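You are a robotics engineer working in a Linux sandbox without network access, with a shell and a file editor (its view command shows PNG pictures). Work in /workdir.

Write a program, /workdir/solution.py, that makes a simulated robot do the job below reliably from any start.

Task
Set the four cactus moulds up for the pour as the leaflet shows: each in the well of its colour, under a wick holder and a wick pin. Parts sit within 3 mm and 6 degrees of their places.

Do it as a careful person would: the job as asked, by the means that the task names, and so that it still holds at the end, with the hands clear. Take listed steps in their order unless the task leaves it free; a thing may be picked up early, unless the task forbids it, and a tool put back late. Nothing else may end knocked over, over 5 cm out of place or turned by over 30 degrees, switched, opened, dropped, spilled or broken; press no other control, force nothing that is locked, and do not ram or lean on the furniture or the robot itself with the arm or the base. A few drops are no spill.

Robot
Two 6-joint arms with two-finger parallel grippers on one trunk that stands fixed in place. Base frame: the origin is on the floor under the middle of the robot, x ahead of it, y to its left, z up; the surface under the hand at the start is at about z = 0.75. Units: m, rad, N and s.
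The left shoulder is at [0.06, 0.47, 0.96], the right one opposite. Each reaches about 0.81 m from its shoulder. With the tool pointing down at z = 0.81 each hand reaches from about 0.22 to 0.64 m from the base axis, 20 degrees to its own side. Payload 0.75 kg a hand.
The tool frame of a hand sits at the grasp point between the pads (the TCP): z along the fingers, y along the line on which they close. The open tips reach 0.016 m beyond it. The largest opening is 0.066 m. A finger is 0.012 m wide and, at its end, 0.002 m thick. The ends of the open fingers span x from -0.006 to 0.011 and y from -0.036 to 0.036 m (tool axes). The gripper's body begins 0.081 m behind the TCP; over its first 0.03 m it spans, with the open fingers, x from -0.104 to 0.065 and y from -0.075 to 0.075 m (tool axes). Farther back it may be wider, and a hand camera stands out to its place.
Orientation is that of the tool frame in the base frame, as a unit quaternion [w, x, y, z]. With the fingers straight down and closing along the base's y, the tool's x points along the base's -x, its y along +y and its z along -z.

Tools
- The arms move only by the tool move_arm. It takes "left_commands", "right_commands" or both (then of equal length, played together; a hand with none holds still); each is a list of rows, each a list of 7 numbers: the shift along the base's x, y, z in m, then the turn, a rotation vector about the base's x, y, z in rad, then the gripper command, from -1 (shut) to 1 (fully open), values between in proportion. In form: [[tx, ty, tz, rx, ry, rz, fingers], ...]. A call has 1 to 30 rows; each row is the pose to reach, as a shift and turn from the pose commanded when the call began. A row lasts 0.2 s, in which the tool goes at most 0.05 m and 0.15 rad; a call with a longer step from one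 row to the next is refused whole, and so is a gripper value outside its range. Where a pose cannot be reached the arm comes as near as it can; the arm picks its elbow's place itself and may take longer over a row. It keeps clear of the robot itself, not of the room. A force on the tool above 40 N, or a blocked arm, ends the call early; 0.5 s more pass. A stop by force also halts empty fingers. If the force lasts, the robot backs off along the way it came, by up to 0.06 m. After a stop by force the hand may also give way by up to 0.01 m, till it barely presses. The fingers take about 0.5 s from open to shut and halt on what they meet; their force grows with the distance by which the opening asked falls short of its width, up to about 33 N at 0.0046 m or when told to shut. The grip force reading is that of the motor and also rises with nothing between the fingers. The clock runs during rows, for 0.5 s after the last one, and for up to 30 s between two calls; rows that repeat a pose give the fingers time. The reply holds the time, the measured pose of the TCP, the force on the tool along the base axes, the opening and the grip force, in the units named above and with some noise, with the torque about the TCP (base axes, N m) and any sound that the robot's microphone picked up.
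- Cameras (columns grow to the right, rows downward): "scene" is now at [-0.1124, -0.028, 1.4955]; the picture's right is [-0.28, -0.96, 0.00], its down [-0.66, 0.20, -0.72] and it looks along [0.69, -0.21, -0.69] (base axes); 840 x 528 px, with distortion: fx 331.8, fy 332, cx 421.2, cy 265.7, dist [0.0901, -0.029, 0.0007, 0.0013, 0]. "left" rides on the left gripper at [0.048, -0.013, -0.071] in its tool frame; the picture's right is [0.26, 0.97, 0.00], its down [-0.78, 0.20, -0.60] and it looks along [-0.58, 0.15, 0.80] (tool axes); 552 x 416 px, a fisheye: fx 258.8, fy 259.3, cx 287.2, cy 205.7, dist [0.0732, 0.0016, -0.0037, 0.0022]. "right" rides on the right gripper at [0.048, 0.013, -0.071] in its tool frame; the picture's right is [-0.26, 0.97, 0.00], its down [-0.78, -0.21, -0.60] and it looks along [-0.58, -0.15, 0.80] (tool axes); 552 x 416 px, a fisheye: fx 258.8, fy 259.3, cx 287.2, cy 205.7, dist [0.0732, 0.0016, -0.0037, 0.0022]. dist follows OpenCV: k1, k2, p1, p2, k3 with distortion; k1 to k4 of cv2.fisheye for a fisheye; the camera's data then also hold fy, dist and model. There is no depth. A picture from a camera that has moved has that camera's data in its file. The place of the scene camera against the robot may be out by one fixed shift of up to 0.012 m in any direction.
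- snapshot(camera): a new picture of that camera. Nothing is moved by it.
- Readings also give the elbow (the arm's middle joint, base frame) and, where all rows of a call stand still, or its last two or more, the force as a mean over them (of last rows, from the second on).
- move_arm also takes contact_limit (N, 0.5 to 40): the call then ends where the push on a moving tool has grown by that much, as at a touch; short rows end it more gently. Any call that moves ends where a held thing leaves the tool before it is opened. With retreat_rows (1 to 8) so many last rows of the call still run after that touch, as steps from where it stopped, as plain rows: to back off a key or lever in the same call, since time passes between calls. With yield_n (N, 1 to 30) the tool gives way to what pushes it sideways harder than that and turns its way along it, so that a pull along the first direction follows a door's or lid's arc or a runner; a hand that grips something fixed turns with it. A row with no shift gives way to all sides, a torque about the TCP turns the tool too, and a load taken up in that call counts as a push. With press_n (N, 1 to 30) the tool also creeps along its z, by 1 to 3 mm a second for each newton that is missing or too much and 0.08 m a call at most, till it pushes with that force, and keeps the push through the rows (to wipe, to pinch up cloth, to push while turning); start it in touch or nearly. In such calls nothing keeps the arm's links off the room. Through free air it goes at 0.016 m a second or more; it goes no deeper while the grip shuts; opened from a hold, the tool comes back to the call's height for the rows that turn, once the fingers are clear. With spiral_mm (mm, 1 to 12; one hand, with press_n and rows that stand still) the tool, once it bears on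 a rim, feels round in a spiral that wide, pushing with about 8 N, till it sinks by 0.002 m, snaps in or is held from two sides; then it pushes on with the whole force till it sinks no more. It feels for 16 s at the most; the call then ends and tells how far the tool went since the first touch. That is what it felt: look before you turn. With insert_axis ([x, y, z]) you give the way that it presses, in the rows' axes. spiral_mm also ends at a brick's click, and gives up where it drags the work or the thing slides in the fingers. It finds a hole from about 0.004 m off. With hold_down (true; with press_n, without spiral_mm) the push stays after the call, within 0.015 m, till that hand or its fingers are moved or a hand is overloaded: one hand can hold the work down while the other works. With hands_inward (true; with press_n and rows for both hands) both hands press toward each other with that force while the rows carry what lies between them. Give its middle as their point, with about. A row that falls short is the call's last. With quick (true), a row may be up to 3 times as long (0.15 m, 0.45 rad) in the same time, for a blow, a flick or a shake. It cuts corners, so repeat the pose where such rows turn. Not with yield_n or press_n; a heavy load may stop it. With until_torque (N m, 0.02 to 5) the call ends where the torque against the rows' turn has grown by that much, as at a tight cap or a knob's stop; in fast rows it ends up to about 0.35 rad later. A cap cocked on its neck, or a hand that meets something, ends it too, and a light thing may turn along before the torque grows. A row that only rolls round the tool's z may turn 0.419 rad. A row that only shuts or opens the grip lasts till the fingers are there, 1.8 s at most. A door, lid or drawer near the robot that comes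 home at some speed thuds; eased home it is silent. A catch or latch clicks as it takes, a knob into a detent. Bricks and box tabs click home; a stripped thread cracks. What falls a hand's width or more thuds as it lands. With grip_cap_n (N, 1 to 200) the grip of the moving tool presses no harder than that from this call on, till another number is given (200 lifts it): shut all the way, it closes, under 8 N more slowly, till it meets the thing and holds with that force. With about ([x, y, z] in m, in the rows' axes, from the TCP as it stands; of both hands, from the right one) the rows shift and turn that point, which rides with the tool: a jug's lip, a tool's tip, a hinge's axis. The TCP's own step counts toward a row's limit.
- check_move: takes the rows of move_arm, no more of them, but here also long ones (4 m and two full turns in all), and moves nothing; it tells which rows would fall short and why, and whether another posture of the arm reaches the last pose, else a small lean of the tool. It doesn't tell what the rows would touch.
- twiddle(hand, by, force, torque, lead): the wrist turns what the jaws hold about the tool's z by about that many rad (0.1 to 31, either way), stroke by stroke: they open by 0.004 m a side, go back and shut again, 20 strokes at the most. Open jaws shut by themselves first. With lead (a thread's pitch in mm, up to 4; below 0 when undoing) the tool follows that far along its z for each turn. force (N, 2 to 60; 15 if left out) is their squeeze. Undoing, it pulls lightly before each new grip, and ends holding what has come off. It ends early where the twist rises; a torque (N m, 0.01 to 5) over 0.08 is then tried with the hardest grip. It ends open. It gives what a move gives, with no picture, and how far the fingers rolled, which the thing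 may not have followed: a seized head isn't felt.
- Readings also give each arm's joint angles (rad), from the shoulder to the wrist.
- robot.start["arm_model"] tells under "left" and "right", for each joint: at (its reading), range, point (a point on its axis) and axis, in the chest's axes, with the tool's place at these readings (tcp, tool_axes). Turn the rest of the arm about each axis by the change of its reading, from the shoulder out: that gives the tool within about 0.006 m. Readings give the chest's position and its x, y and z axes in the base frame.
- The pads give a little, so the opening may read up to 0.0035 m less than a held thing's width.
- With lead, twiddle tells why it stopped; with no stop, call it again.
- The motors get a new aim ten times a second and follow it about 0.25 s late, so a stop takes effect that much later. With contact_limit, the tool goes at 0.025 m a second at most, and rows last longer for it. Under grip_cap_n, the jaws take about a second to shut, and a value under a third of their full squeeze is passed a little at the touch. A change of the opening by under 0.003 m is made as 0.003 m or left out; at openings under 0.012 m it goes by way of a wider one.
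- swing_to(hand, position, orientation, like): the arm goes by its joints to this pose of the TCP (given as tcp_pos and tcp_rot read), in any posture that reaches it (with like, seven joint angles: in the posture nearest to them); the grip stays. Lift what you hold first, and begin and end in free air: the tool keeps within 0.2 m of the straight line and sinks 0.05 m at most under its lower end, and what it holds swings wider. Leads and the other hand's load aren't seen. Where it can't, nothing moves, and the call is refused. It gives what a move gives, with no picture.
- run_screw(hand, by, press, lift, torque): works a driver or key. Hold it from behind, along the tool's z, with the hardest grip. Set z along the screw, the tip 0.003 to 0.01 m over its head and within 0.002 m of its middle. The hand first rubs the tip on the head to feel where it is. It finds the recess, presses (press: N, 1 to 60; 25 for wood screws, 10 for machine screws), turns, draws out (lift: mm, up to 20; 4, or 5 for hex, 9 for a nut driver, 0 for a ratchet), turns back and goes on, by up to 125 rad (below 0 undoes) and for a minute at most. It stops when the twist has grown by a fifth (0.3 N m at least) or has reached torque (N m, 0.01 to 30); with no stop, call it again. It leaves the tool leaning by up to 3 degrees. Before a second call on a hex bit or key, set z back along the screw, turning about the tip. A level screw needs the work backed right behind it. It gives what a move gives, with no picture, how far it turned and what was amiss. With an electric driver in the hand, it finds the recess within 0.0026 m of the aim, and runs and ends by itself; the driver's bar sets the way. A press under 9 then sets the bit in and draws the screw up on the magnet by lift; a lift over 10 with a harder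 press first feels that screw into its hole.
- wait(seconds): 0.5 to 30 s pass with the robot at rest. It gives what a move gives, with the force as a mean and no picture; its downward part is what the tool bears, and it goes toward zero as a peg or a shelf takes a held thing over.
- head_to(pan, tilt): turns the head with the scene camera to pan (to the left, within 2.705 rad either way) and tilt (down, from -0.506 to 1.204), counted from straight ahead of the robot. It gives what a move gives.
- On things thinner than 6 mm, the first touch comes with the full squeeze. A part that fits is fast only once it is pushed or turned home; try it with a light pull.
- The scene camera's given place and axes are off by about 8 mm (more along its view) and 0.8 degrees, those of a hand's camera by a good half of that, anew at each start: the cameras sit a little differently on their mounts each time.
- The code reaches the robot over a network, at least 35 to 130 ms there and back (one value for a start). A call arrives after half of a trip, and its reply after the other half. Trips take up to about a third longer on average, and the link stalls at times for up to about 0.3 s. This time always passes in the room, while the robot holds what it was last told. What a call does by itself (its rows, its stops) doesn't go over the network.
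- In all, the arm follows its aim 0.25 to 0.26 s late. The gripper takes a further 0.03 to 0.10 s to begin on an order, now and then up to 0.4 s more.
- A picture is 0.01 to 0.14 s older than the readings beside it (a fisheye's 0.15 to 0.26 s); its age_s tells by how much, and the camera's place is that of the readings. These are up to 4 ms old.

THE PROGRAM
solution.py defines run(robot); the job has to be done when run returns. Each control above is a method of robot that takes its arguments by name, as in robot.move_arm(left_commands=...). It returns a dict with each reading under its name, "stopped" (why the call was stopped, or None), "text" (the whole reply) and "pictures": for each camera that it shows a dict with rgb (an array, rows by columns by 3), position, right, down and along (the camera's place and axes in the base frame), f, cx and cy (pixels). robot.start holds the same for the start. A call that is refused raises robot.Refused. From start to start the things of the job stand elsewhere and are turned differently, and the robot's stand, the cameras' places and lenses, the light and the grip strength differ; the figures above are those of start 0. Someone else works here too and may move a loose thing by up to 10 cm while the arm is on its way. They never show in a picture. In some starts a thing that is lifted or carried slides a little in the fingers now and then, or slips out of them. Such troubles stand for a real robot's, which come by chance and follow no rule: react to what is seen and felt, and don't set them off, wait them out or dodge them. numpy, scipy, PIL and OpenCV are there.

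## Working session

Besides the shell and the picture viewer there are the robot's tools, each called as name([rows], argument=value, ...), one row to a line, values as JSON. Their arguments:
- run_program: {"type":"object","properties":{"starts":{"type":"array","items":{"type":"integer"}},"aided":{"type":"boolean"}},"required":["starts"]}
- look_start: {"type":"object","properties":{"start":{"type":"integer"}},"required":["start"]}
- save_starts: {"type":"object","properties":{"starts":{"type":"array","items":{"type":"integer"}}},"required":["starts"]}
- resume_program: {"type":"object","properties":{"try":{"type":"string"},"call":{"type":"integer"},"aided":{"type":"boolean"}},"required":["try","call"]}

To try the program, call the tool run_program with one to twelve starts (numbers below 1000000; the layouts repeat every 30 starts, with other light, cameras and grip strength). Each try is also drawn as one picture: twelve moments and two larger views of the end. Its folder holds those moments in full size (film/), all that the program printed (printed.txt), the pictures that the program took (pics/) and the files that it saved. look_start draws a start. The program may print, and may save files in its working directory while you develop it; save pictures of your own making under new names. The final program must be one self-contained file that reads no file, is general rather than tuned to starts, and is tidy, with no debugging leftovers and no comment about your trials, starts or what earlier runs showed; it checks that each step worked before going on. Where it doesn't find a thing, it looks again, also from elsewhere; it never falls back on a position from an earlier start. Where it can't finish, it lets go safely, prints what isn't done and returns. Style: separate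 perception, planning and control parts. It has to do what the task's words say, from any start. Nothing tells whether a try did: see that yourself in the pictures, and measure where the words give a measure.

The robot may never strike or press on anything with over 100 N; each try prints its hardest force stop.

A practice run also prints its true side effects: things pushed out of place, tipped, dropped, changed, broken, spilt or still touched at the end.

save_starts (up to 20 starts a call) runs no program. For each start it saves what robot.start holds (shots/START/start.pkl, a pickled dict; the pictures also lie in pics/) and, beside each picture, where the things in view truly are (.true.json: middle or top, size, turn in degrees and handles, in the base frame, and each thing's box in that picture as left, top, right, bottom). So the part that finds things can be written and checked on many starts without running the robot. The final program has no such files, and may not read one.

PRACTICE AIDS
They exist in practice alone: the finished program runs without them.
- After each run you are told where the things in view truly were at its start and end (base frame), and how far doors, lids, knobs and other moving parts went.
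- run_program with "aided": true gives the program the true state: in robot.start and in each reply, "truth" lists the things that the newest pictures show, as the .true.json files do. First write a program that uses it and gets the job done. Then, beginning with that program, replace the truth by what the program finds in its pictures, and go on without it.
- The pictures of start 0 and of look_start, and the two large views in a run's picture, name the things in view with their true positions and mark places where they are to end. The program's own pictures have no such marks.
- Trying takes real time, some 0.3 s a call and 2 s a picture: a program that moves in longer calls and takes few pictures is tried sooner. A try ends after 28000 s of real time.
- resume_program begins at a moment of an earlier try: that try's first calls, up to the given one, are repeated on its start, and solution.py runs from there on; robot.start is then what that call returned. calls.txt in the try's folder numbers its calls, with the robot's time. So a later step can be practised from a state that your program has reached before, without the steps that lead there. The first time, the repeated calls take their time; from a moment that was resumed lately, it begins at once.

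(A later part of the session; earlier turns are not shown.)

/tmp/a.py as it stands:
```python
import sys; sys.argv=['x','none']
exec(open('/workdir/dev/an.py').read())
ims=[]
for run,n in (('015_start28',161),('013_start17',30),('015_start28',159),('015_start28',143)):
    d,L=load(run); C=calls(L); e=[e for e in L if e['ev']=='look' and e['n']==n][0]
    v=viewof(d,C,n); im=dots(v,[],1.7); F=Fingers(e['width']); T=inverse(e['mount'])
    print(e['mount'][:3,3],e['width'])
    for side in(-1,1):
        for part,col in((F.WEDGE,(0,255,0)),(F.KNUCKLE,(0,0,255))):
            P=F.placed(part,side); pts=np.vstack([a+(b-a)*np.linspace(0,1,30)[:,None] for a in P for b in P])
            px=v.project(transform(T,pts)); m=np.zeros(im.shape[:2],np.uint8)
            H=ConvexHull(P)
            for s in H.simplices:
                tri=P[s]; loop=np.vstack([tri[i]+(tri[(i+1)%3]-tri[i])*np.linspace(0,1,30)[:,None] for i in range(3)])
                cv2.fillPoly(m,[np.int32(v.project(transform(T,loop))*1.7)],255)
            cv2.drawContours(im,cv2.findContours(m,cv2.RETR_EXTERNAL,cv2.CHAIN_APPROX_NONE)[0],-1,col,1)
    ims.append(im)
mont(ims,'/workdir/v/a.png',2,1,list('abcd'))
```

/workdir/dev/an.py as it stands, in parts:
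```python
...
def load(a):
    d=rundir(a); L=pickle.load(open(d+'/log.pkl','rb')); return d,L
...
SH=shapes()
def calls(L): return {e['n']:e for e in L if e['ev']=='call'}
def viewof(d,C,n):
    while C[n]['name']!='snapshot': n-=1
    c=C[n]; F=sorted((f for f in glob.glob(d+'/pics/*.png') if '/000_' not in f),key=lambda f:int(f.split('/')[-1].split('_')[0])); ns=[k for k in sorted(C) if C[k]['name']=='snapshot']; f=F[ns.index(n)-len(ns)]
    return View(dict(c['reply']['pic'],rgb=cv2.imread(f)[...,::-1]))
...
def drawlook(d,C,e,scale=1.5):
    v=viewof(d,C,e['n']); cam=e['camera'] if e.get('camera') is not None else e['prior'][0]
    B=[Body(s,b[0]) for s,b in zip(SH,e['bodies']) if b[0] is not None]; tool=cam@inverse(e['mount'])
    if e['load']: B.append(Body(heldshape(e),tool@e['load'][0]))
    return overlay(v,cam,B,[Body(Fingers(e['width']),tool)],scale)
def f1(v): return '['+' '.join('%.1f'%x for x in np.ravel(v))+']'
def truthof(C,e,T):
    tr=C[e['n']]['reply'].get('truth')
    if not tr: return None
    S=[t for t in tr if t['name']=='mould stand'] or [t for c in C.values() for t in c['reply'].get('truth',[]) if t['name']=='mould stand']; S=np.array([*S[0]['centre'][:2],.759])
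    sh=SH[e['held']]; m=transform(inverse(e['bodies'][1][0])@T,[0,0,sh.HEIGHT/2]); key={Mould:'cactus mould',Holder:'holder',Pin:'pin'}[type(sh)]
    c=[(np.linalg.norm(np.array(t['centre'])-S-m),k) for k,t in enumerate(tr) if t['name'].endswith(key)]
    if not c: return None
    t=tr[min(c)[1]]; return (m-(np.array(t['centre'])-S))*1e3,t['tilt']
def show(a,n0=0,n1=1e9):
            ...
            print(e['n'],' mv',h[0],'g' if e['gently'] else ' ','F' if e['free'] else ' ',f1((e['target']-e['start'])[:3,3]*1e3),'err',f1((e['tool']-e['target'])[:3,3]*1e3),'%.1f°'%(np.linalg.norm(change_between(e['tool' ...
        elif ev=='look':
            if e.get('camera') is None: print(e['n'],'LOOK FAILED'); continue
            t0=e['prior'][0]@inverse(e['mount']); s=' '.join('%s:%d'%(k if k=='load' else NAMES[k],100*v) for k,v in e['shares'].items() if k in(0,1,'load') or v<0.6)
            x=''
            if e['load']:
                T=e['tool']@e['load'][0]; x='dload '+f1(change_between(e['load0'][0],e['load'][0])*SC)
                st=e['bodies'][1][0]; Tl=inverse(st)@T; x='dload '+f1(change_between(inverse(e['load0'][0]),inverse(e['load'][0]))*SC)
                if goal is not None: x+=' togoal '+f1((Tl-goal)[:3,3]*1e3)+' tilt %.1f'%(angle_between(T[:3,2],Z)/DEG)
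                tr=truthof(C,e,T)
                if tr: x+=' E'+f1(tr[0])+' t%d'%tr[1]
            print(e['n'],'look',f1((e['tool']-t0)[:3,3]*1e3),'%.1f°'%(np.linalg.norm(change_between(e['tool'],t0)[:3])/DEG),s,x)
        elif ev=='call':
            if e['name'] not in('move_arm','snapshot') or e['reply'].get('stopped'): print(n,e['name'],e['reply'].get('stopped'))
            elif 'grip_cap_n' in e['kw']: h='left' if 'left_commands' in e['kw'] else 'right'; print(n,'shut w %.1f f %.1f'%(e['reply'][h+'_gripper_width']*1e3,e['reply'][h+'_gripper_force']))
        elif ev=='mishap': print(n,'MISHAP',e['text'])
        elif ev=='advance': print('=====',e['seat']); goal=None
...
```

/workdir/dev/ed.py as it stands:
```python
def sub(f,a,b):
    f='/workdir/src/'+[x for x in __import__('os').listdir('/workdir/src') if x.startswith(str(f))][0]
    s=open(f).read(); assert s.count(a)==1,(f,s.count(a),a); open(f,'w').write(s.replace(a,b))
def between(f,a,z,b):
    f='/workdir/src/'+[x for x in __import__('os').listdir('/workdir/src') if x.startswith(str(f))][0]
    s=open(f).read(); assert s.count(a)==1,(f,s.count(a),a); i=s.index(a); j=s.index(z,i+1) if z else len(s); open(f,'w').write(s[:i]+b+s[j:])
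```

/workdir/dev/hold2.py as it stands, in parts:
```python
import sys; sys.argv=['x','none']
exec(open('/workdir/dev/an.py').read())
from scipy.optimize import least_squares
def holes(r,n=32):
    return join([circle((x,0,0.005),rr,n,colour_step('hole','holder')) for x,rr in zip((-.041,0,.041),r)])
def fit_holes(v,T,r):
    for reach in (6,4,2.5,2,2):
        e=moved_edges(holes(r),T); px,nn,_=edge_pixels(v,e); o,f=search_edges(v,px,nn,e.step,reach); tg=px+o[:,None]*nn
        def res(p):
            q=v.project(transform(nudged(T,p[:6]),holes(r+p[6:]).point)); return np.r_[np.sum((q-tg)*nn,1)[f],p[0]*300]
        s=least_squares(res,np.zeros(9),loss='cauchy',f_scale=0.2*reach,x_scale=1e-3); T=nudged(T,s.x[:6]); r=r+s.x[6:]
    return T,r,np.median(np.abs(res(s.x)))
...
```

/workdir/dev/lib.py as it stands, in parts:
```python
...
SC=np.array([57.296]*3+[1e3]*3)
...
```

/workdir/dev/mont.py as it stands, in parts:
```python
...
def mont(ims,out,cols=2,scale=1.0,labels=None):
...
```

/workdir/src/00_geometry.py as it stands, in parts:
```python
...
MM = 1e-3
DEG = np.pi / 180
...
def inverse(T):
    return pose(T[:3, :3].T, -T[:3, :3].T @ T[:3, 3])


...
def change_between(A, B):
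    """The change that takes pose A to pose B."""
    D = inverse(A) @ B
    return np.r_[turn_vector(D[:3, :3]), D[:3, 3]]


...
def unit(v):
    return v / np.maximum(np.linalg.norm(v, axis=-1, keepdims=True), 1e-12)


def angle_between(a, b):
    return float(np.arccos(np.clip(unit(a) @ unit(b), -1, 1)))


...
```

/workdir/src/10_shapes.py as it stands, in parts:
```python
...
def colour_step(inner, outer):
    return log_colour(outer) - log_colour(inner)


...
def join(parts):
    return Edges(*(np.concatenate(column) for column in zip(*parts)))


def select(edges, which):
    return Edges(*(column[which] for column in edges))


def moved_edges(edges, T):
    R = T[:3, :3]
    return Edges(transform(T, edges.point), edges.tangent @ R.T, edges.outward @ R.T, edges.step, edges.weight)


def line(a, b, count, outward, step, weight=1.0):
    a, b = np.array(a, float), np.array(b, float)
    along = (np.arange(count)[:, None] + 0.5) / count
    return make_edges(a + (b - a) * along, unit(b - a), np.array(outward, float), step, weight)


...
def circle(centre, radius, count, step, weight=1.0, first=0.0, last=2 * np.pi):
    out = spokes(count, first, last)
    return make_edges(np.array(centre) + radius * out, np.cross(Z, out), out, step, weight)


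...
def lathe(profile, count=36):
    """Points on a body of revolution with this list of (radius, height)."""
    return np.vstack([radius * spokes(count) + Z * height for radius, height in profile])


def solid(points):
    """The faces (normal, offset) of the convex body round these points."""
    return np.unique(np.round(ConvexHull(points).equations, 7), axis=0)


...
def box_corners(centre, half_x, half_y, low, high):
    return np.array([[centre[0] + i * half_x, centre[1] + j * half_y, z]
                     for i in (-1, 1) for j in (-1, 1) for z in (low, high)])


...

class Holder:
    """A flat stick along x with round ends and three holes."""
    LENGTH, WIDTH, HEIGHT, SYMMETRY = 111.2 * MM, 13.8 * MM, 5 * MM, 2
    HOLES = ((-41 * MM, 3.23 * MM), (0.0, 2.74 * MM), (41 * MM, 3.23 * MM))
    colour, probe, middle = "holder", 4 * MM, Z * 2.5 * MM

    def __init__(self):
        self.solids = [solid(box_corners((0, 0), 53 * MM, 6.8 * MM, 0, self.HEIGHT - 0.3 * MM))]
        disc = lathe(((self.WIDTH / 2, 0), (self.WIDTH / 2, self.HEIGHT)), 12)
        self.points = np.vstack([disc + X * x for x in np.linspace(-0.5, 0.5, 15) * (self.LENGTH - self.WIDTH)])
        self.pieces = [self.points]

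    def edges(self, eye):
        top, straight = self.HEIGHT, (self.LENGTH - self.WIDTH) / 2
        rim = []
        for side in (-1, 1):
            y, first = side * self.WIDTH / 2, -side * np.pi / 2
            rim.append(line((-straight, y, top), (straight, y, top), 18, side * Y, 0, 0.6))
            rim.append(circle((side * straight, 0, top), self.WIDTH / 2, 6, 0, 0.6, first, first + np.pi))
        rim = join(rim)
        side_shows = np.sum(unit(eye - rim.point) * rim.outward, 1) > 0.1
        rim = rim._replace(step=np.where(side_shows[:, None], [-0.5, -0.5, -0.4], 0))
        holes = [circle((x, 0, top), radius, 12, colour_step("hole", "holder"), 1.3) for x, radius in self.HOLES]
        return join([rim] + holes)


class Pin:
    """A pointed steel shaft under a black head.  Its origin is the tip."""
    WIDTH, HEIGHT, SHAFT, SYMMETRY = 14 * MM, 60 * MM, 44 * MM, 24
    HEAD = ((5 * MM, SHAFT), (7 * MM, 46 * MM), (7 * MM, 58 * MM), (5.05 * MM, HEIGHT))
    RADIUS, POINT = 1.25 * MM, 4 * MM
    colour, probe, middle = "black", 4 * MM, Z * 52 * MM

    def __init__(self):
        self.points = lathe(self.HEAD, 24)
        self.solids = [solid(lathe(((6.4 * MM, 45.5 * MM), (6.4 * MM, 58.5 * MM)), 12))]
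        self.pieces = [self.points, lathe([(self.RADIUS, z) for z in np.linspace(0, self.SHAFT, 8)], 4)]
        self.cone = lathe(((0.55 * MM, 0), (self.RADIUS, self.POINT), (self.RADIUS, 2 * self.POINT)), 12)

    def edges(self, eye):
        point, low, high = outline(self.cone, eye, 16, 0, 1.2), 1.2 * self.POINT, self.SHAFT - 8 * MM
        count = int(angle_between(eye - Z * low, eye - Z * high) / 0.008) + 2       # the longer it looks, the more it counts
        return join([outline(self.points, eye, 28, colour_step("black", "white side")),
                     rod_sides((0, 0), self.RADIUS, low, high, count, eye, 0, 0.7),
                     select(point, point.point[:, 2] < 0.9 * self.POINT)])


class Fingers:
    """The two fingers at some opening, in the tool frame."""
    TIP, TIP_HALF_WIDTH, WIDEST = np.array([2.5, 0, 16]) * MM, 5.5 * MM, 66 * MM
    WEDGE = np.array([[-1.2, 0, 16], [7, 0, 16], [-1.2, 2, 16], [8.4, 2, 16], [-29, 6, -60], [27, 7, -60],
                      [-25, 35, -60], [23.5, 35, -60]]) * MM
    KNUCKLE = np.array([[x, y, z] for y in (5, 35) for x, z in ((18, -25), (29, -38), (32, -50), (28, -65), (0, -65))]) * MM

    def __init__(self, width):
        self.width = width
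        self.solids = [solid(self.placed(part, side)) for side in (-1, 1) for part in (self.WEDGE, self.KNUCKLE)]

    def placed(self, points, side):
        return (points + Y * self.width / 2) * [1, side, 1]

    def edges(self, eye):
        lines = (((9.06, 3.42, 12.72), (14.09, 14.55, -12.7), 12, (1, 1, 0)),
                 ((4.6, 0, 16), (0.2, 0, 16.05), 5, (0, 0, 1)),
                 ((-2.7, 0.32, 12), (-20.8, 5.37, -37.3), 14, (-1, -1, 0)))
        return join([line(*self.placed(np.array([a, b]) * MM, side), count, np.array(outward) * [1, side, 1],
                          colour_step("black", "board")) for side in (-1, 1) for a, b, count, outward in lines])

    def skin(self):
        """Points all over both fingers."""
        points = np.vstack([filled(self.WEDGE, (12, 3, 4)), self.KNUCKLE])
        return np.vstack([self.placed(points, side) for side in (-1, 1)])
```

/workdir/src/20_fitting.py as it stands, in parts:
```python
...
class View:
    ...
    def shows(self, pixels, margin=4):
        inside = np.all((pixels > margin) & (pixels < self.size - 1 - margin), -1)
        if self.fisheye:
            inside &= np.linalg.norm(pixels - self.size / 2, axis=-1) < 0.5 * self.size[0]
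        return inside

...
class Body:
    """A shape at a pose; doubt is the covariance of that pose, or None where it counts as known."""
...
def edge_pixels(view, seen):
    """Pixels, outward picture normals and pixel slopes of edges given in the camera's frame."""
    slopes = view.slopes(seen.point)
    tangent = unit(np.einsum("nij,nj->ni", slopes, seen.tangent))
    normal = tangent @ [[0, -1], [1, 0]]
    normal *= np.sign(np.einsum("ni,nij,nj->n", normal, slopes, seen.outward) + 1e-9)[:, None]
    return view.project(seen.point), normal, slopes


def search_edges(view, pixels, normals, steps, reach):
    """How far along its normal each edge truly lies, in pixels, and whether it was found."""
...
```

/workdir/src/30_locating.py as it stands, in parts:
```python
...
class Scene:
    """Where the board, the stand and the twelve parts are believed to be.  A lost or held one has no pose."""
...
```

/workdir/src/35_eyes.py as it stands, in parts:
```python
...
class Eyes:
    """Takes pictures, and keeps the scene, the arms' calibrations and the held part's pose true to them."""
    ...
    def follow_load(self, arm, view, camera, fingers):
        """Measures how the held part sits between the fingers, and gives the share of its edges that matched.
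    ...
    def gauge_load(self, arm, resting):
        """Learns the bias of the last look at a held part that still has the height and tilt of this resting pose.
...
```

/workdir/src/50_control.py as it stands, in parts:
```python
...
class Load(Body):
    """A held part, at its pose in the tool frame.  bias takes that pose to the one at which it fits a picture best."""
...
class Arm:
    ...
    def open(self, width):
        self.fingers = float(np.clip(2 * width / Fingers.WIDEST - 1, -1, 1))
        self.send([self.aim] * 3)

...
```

View /workdir/v/a.png

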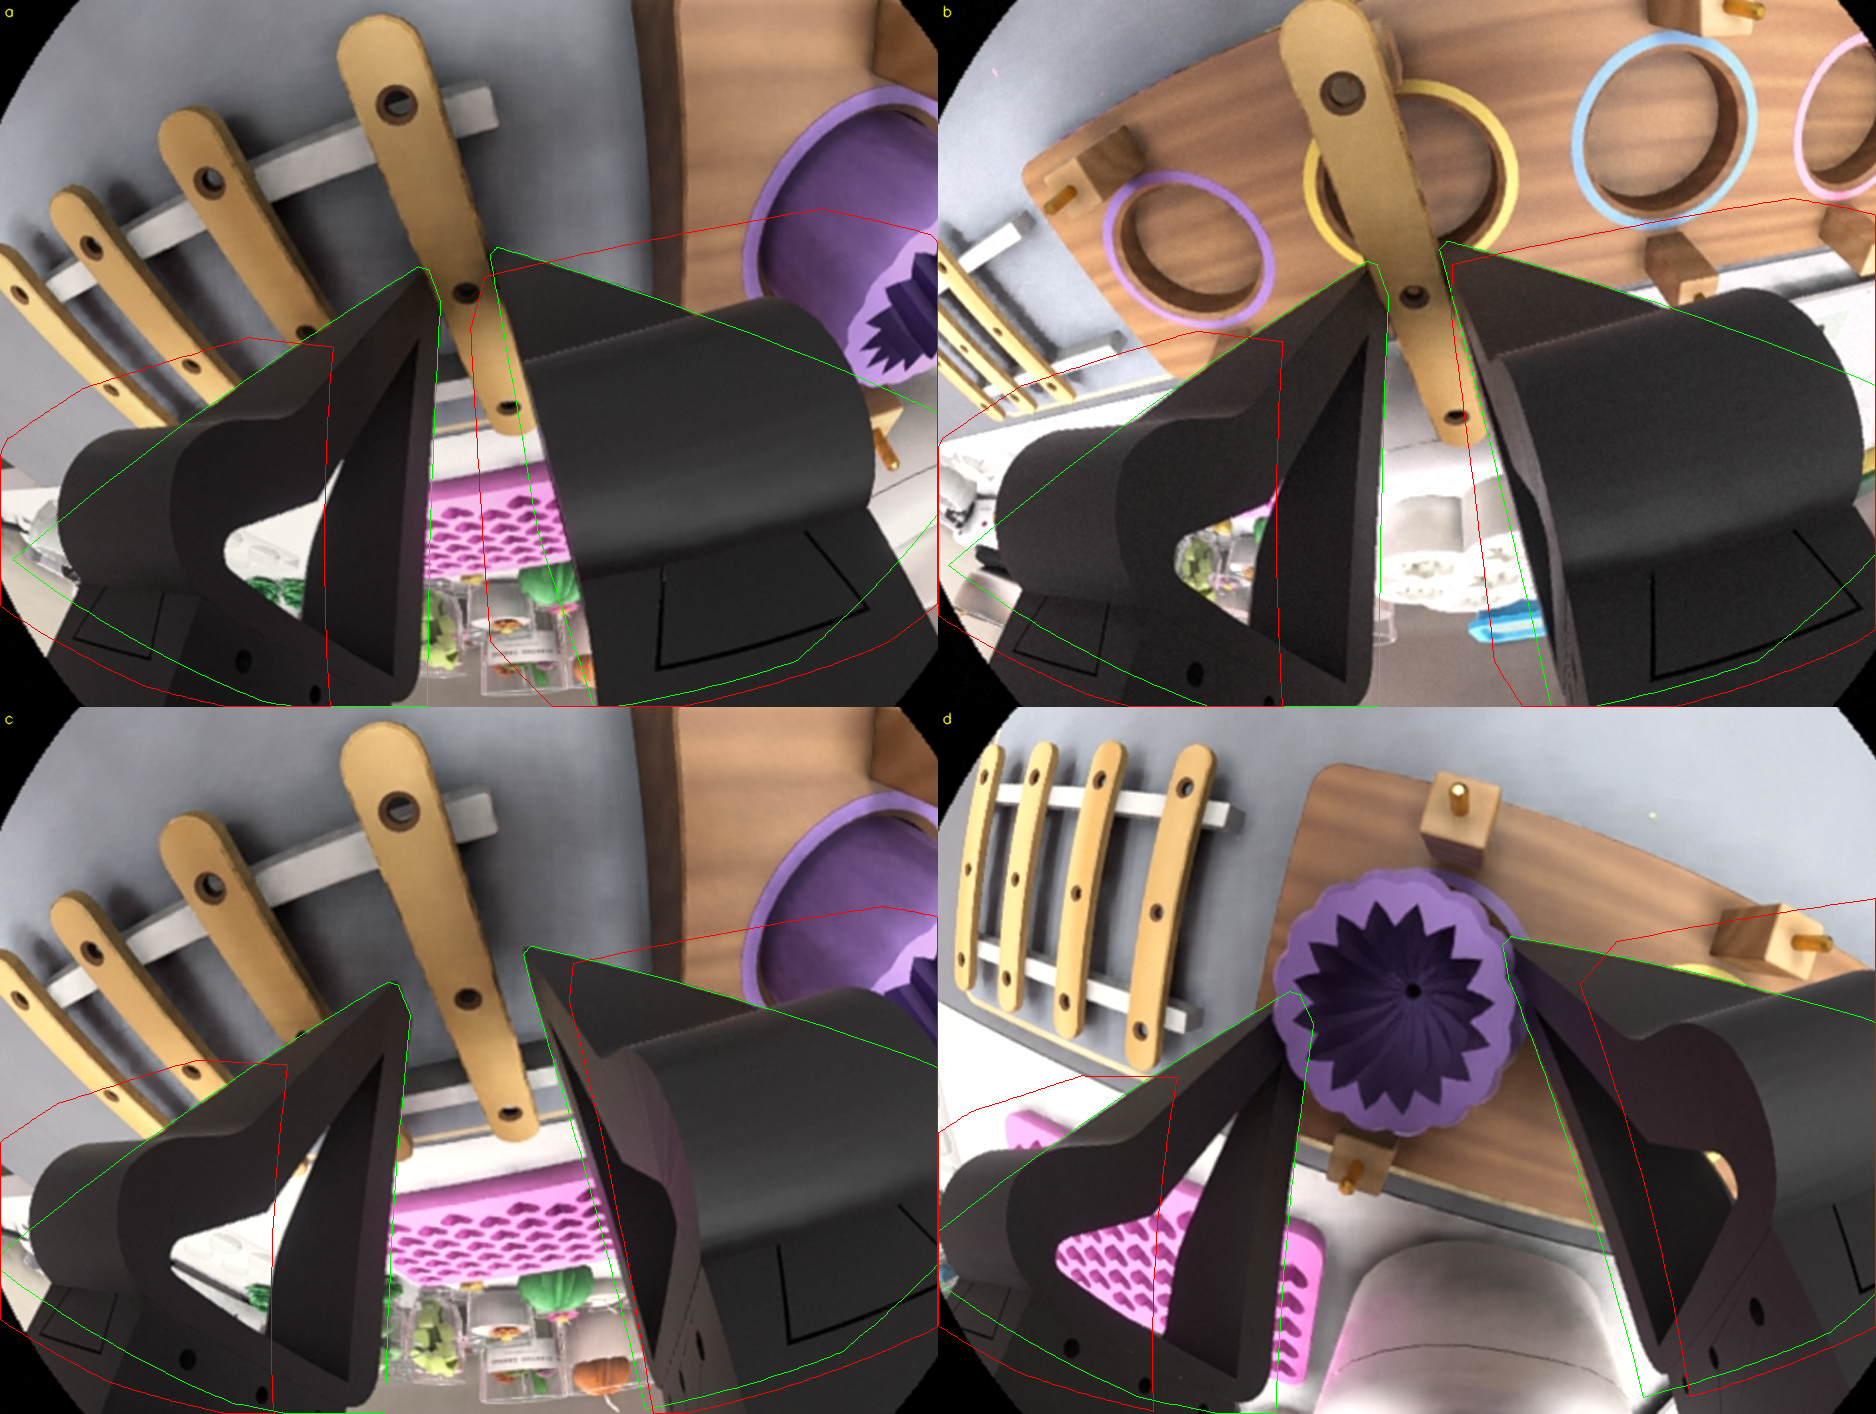

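```bash
cd /workdir; cat > /tmp/e.py <<'EOF'
exec(open('/workdir/dev/ed.py').read())
between(10,'class Holder:','class Pin:','''class Holder:
    """A flat stick along x with round ends, chamfered edges and three countersunk holes."""
    LENGTH, WIDTH, HEIGHT, CHAMFER, SYMMETRY = 112 * MM, 14 * MM, 5 * MM, 0.6 * MM, 2
    HOLES = ((-41 * MM, 3.47 * MM), (0.0, 2.95 * MM), (41 * MM, 3.47 * MM))
    colour, probe, middle = "holder", 4 * MM, Z * 2.5 * MM

    def __init__(self):
        self.solids = [solid(box_corners((0, 0), 52 * MM, 6.3 * MM, 0.7 * MM, self.HEIGHT - 0.3 * MM))]
        disc = lathe(((self.WIDTH / 2, 0), (self.WIDTH / 2, self.HEIGHT)), 12)
        self.points = np.vstack([disc + X * x for x in np.linspace(-0.5, 0.5, 15) * (self.LENGTH - self.WIDTH)])
        self.pieces = [self.points]
        top, straight, rim = self.HEIGHT, (self.LENGTH - self.WIDTH) / 2, []
        for side in (-1, 1):
            y, first = side * self.WIDTH / 2, -side * np.pi / 2
            rim.append(line((-straight, y, top), (straight, y, top), 18, side * Y, 0, 0.5))
            rim.append(circle((side * straight, 0, top), self.WIDTH / 2, 8, 0, 0.7, first, first + np.pi))
        self.rim = join(rim)
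        self.holes = join([circle((x, 0, top), radius, 16, colour_step("hole", "holder"), 1.3) for x, radius in self.HOLES])

    def edges(self, eye):
        """The rim is the outline, except where a side shows broadly: there it is the chamfer above that darker side."""
        rim, chamfer = self.rim, self.CHAMFER
        facing = np.sum(unit(eye - rim.point) * rim.outward, 1)[:, None]
        cases = [facing > 0.25, facing > 0, facing > -0.7]
        inward = np.select(cases, [chamfer / 2, 0, 0], chamfer)
        down = np.select(cases, [chamfer / 2, self.HEIGHT - chamfer, chamfer], 0)
        rim = rim._replace(point=rim.point - inward * rim.outward - down * Z, step=cases[0] * np.array([-0.5, -0.5, -0.4]))
        return join([rim, self.holes])


''')
between(10,'    WEDGE = np','    def __init__(self, width)','''    WEDGE = np.array([[-1.2, 0, 16], [7, 0, 16], [-1.2, 2, 16], [8.4, 2, 16], [-29, 7.7, -60], [27, 8.2, -60],
                      [-25, 35, -60], [23.5, 35, -60]]) * MM
    KNUCKLE = np.array([[x, y, z] for x, z in ((18, -27), (28, -38), (31, -50), (28, -65), (0, -65))
                        for y in (0.11 * (16 - z), 35)]) * MM

''')
EOF
python3 /tmp/e.py; python3 /tmp/a.py; cat > dev/hold3.py <<'EOF'
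__name__='x'
exec(open('/workdir/dev/hold2.py').read())
H=Holder(); rows=[]
for run in ('015_start28','013_start17'):
    d,L=load(run); C=calls(L); part=None
    for e in L:
        if e['ev']=='pick': part=e['part']
        if e['ev']!='look' or e.get('camera') is None or part is None or not isinstance(SH[part],Holder): continue
        v=viewof(d,C,e['n']); cam=e['camera']
        if e['load']: 
            if run.startswith('015') and e['n']>161: continue
            at=cam@inverse(e['mount'])@e['load'][0]
        else: at=e['bodies'][part][0]
        T=inverse(cam)@at
        if np.linalg.norm(T[:3,3])>0.16: continue
        T,r,m=fit_holes(v,T,np.array([3.4,2.9,3.4])*1e-3)
        eye=inverse(T)[:3,3]; ed=H.edges(eye); ed=select(ed,np.arange(len(H.rim.point)))
        if eye[0]>0: pass
        s=moved_edges(ed,T); px,nn,sl=edge_pixels(v,s); o,f=search_edges(v,px,nn,s.step,2.5)
        sc=np.einsum('ni,nij,nj->n',nn,sl,s.outward); f&=v.shows(px)
        facing=np.sum(unit(eye-ed.point)*ed.outward,1)
        mm=np.where(f,o/sc*1e3,np.nan)
        print(run[:3],e['n'],eye*1e3,'|',' | '.join('%.2f (%.2f)'%(np.nanmedian(mm[a:b]),np.median(facing[a:b])) for a,b in((0,9),(9,18),(20,24),(26,35),(35,44),(46,50))))
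EOF
python3 dev/hold3.py
```

```text
[ 0.04  0.02 -0.07] 0.0137
[ 0.04  0.01 -0.07] 0.0138
[ 0.04  0.02 -0.07] 0.0283
[ 0.04  0.02 -0.07] 0.0461
015 155 [-54.35  15.46 123.6 ] | -0.13 (-0.18) | -0.20 (-0.16) | -0.30 (-0.01) | -0.63 (0.07) | -0.52 (0.06) | -0.11 (-0.64)
015 157 [-53.74  15.43  97.91] | -0.28 (-0.22) | -0.14 (-0.18) | -0.17 (-0.02) | -0.52 (0.08) | -0.33 (0.07) | 0.10 (-0.71)
015 159 [-54.38  16.08  81.05] | -0.14 (-0.27) | 0.01 (-0.21) | -0.13 (-0.02) | -0.19 (0.11) | -0.06 (0.08) | -0.27 (-0.77)
015 161 [-54.19  16.05  80.93] | -0.13 (-0.27) | -0.13 (-0.21) | -0.13 (-0.02) | -0.07 (0.11) | -0.82 (0.08) | -0.46 (-0.77)
013 17 [-51.27  15.15 122.34] | -0.14 (-0.18) | -0.15 (-0.16) | nan (-0.04) | -0.66 (0.07) | -0.56 (0.06) | 0.36 (-0.63)
013 19 [-51.31  13.87  92.56] | -0.12 (-0.22) | -0.30 (-0.18) | nan (-0.05) | -0.28 (0.07) | -0.52 (0.06) | -0.24 (-0.72)
013 21 [-51.65  14.04  76.5 ] | -0.15 (-0.26) | -0.12 (-0.20) | -0.05 (-0.06) | -0.19 (0.09) | -0.01 (0.07) | -0.41 (-0.78)
013 23 [-52.18  13.84  75.47] | -0.02 (-0.26) | -0.05 (-0.20) | -0.04 (-0.05) | -0.20 (0.09) | 0.20 (0.06) | -0.39 (-0.78)
013 25 [-51.36  13.57  76.19] | 0.10 (-0.26) | -0.01 (-0.19) | 0.01 (-0.06) | -0.05 (0.08) | 0.37 (0.06) | -0.53 (-0.78)
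013 28 [-51.17  13.64  76.55] | -0.00 (-0.26) | -0.03 (-0.19) | 0.12 (-0.07) | -0.02 (0.08) | 0.46 (0.06) | -0.48 (-0.77)
013 30 [-51.32  13.53  76.35] | -0.05 (-0.26) | -0.02 (-0.19) | 0.08 (-0.06) | 0.16 (0.08) | 0.62 (0.06) | -0.30 (-0.77)
013 32 [-51.2   13.44  76.59] | -0.12 (-0.26) | -0.19 (-0.19) | 0.13 (-0.07) | 0.12 (0.08) | 0.40 (0.06) | -0.30 (-0.77)
013 34 [-51.06  13.21  76.43] | -0.12 (-0.25) | -0.28 (-0.19) | 0.01 (-0.07) | -0.38 (0.08) | 0.21 (0.06) | -0.23 (-0.77)
013 37 [-52.3   13.04 108.  ] | 0.01 (-0.18) | -0.06 (-0.15) | 0.14 (-0.04) | -0.34 (0.05) | -0.23 (0.05) | -0.19 (-0.67)/workdir/dev/hold3.py:23: RuntimeWarning: All-NaN slice encountered
  print(run[:3],e['n'],eye*1e3,'|',' | '.join('%.2f (%.2f)'%(np.nanmedian(mm[a:b]),np.median(facing[a:b])) for a,b in((0,9),(9,18),(20,24),(26,35),(35,44),(46,50))))
```

View /workdir/v/a.png

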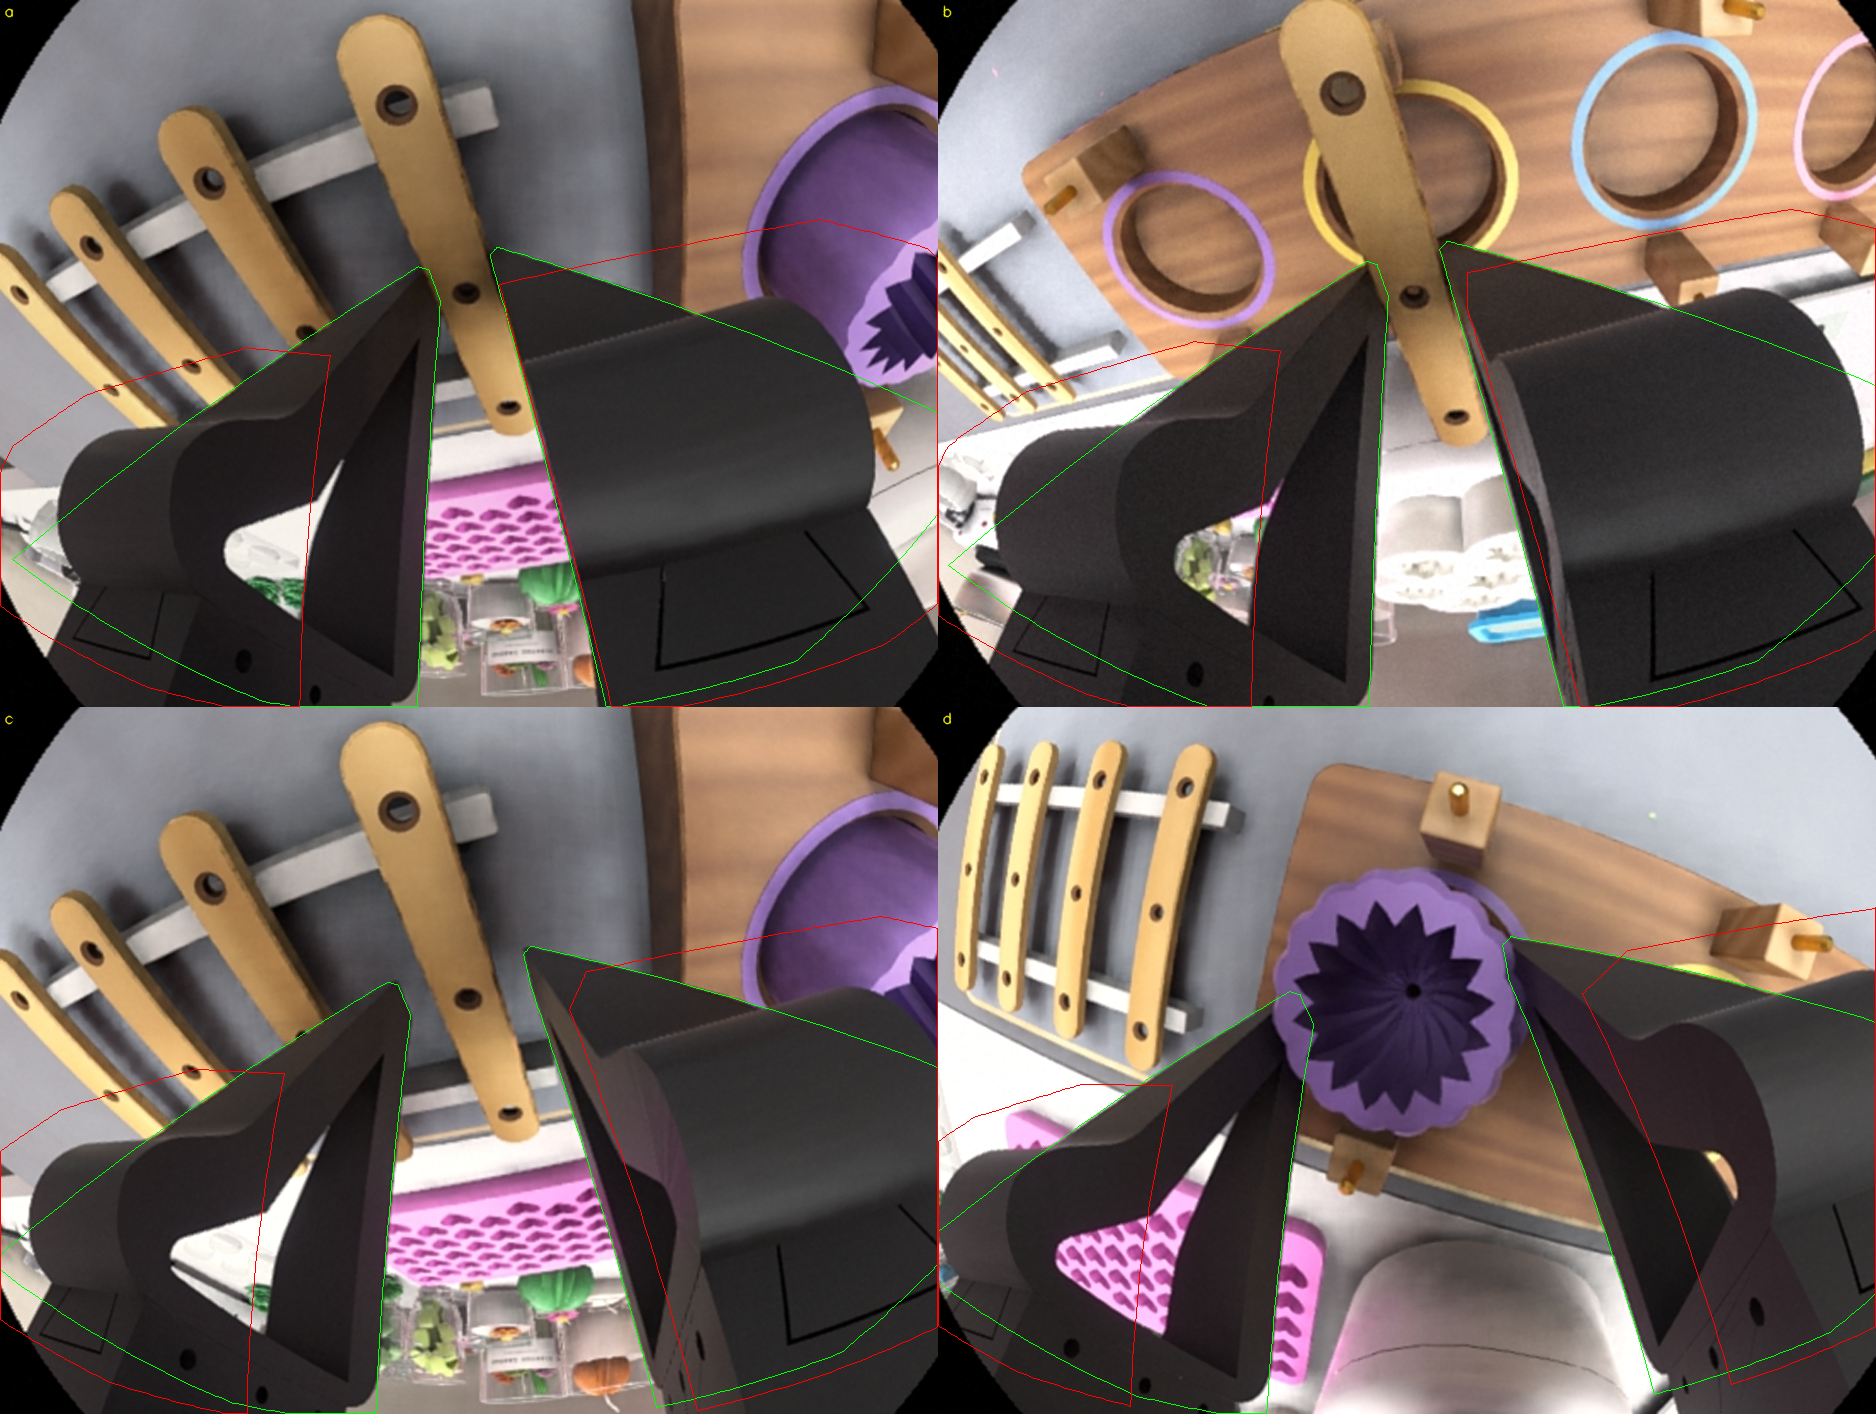

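```bash
cd /workdir; cat > /tmp/e.py <<'EOF'
exec(open('/workdir/dev/ed.py').read())
sub(10,'112 * MM, 14 * MM, 5 * MM, 0.6 * MM, 2','111.8 * MM, 13.8 * MM, 5 * MM, 0.8 * MM, 2')
between(10,'        """The rim is the outline, except','class Pin:','''        """The rim is the outline, except where a side shows: there it lies somewhere on the way down to that darker side."""
        rim, chamfer = self.rim, self.CHAMFER
        facing = np.sum(unit(eye - rim.point) * rim.outward, 1)[:, None]
        cases = [facing > 0.25, facing > 0, facing > -0.7]
        inward = np.select(cases, [chamfer / 2, chamfer / 4, 0], chamfer)
        down = np.select(cases, [chamfer / 2, self.HEIGHT / 2, chamfer], 0)
        rim = rim._replace(point=rim.point - inward * rim.outward - down * Z, weight=rim.weight * (1 - 0.4 * cases[1][:, 0]),
                           step=cases[0] * np.array([-0.5, -0.5, -0.4]))
        return join([rim, self.holes])


''')
EOF
python3 /tmp/e.py; cat > dev/reload.py <<'EOF'
# replays the in-hand tracking of a run with the present code
import sys; A=sys.argv[1:]; sys.argv=['x','none']
exec(open('/workdir/dev/an.py').read())
from types import SimpleNamespace as NS
d,L=load(A[0]); C=calls(L); n0,n1=int(A[1]),int(A[2]); ld=None; scene=Scene(); eyes=Eyes(None,scene); B=[scene.board,scene.stand]+scene.parts; ims=[]
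for e in L:
    if e['ev']!='look' or e.get('camera') is None or not n0<=e['n']<=n1: continue
    if not e['load']: ld=None; prev=e; continue
    for b,s in zip(B,e['bodies']): b.at,b.doubt=s
    first=ld is None
    if first: ld=Load(B[e['held']],e['load0'][0],e['width'])
    arm=NS(load=ld,calibration=NS(mount=e['mount']),tool=e['tool'],width=e['width']); v=viewof(d,C,e['n']); at0=ld.at
    t=time.time(); sh=eyes.follow_load(arm,v,e['camera'],Body(Fingers(e['width']),inverse(e['mount']))); t=time.time()-t
    if first and not isinstance(ld.shape,Pin): eyes.gauge_load(arm,prev['bodies'][e['held']][0])
    T=e['tool']@ld.at; tr=truthof(C,e,T)
    print(e['n'],'%d%%'%(100*sh),'w %.1f'%(e['width']*1e3),'d',f1(change_between(inverse(at0),inverse(ld.at))*SC),'tilt %.1f'%(angle_between(T[:3,2],Z)/DEG),tr and 'E'+f1(tr[0])+' t%d'%tr[1],'%.1fs'%t)
    if str(e['n']) in A[3:]: ims.append(drawlook(d,C,dict(e,load=(ld.bias@ld.at,None)),1.7))
if ims: mont(ims,'/workdir/v/a.png',2,1,A[3:])
EOF
python3 dev/reload.py 015_start28 155 270 182 188 212 230;  python3 dev/reload.py 013_start17 15 38
```

```text
161 88% w 13.7 d [-0.0 0.0 -0.0 -0.4 -0.0 0.1] tilt 0.1 E[-0.3 -0.5 -0.3] t0 0.0s
163 88% w 13.7 d [-0.1 -0.1 -0.0 0.0 -0.0 0.0] tilt 0.1 E[-0.1 0.3 0.5] t0 0.0s
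166 80% w 13.7 d [-0.0 0.0 -0.0 -0.0 0.0 -0.0] tilt 6.9 E[-0.6 0.6 0.3] t7 0.0s
170 89% w 13.7 d [-0.1 -6.7 -0.1 0.4 -0.0 3.9] tilt 0.9 E[-0.8 0.5 0.6] t0 0.1s
172 91% w 13.7 d [-0.1 0.1 0.0 -0.0 -0.0 0.1] tilt 1.1 E[-0.8 -0.1 0.1] t1 0.0s
176 88% w 13.7 d [-0.1 -4.7 -0.2 0.2 -0.0 3.4] tilt 1.2 E[-0.3 -0.0 0.3] t1 0.1s
178 85% w 13.7 d [-0.1 -0.0 -0.1 -0.0 -0.0 0.1] tilt 1.3 E[-0.3 -0.0 0.4] t1 0.0s
182 53% w 12.0 d [-0.1 -3.3 0.0 2.0 0.0 5.7] tilt 1.3 E[0.5 -0.1 0.1] t12 0.1s
184 56% w 12.0 d [-0.1 0.1 0.0 0.0 0.0 -0.0] tilt 1.6 E[0.1 0.2 -0.1] t13 0.1s
188 70% w 10.6 d [-0.2 -1.8 -0.0 1.1 -0.0 4.8] tilt 2.6 E[-0.3 0.2 0.1] t2 0.1s
190 70% w 10.6 d [-0.2 0.1 -0.1 -0.1 -0.0 0.1] tilt 2.3 E[0.2 0.2 -0.1] t2 0.0s
194 85% w 10.6 d [-0.5 -2.9 0.1 -0.4 -0.1 0.9] tilt 0.2 E[-0.4 -0.1 0.1] t1 0.0s
196 83% w 10.6 d [-0.2 -0.0 0.1 -0.1 0.0 0.1] tilt 0.1 E[-1.2 0.1 0.0] t1 0.0s
200 83% w 10.6 d [-0.2 0.1 0.1 -0.0 0.0 0.1] tilt 0.4 E[-0.5 0.2 0.5] t1 0.0s
202 83% w 10.6 d [-0.2 0.2 0.0 0.0 0.0 0.0] tilt 0.7 E[-1.0 -0.1 0.5] t1 0.0s
206 75% w 8.9 d [-0.2 1.8 0.0 2.1 0.0 7.7] tilt 0.1 E[-1.7 -0.5 0.5] t4 0.0s
208 64% w 8.9 d [-0.2 0.3 -0.0 0.1 -0.1 0.2] tilt 0.2 E[-1.4 0.1 0.5] t3 0.0s
212 57% w 8.4 d [-0.0 1.7 -0.1 0.8 0.0 1.5] tilt 0.6 E[0.1 0.3 0.6] t2 0.0s
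214 56% w 8.4 d [-0.1 -0.1 -0.1 -0.1 0.0 0.2] tilt 0.7 E[0.2 -0.1 -0.3] t2 0.1s
218 69% w 8.2 d [-0.3 -0.1 -0.1 -0.6 -0.0 1.7] tilt 0.4 E[-0.2 -0.2 0.3] t3 0.0s
220 64% w 8.2 d [-0.2 -0.0 0.1 -0.1 0.0 0.3] tilt 0.8 E[-1.3 -0.4 0.6] t3 0.0s
224 72% w 7.9 d [-0.1 -0.1 0.1 -0.0 0.0 0.1] tilt 0.6 E[-1.0 -0.0 0.3] t3 0.0s
226 73% w 8.2 d [-0.1 -0.1 0.1 -0.1 0.0 0.0] tilt 0.7 E[-0.7 0.2 0.2] t3 0.0s
230 72% w 7.9 d [0.0 -0.2 0.1 -0.0 0.1 0.1] tilt 1.6 E[-1.1 0.6 1.0] t3 0.0s
232 75% w 8.2 d [-0.1 -0.1 0.1 -0.1 0.0 0.0] tilt 1.4 E[-1.7 0.5 0.7] t3 0.0s
236 72% w 7.9 d [-0.1 1.7 -0.1 0.5 -0.0 0.4] tilt 0.7 E[-1.2 0.4 0.4] t3 0.0s
238 72% w 7.9 d [-0.1 0.0 -0.1 -0.1 0.0 0.1] tilt 0.9 E[-0.4 0.6 0.3] t3 0.0s
242 76% w 7.7 d [0.1 -0.2 0.1 -0.1 0.1 0.2] tilt 0.9 E[-1.5 -0.1 1.1] t2 0.0s
244 72% w 7.9 d [-0.1 -0.1 0.0 -0.1 0.0 0.1] tilt 0.9 E[-1.8 0.1 0.6] t2 0.0s
248 80% w 7.7 d [-0.1 1.5 -0.0 0.4 0.0 0.0] tilt 0.7 E[-1.6 -0.1 0.4] t3 0.0s
250 86% w 7.9 d [-0.1 -0.0 0.0 -0.0 0.0 0.1] tilt 0.8 E[-2.1 0.7 0.2] t2 0.0s
254 76% w 7.7 d [-0.1 -0.1 0.1 -0.1 0.0 0.0] tilt 1.3 E[-1.8 -0.2 1.0] t3 0.1s
256 78% w 7.9 d [-0.1 -0.0 0.0 -0.0 0.0 0.0] tilt 1.6 E[-1.8 0.2 0.6] t3 0.0s
260 78% w 7.7 d [0.0 -0.2 0.1 -0.0 0.1 0.1] tilt 1.0 E[-2.2 0.1 1.0] t2 0.0s
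262 78% w 7.9 d [-0.1 -0.1 0.1 -0.0 0.0 0.0] tilt 1.2 E[-2.9 0.8 0.3] t2 0.0s
266 80% w 7.9 d [-0.0 -0.0 0.0 -0.0 0.0 0.0] tilt 1.9 E[-2.5 0.3 0.4] t2 0.0s
268 78% w 7.9 d [-0.0 0.0 0.0 0.0 0.0 0.0] tilt 1.8 E[-2.8 0.8 0.4] t2 0.0s
270 78% w 7.7 d [-0.1 -0.0 0.0 -0.0 0.0 0.0] tilt 1.3 E[-1.3 0.1 0.8] t2 0.0s
23 95% w 13.8 d [0.0 -0.0 0.2 0.2 0.0 0.0] tilt 0.0 E[0.2 -0.2 0.5] t0 0.0s
25 88% w 13.8 d [-0.2 0.5 -0.0 -0.1 -0.0 0.0] tilt 0.5 E[0.0 -0.3 -0.2] t0 0.0s
28 85% w 13.8 d [-0.1 0.1 -0.0 -0.0 0.0 0.0] tilt 0.5 E[0.1 0.1 -0.2] t0 0.0s
30 87% w 13.8 d [-0.0 0.1 0.0 0.0 0.0 -0.0] tilt 0.5 E[-0.2 0.1 -0.3] t1 0.0s
32 83% w 13.8 d [-0.0 -0.0 0.0 0.0 -0.0 0.0] tilt 0.4 E[0.6 -0.1 -0.4] t1 0.0s
34 88% w 13.8 d [-0.0 0.4 -0.0 -0.1 -0.0 0.1] tilt 0.7 E[0.5 -0.1 -0.5] t1 0.0s
```

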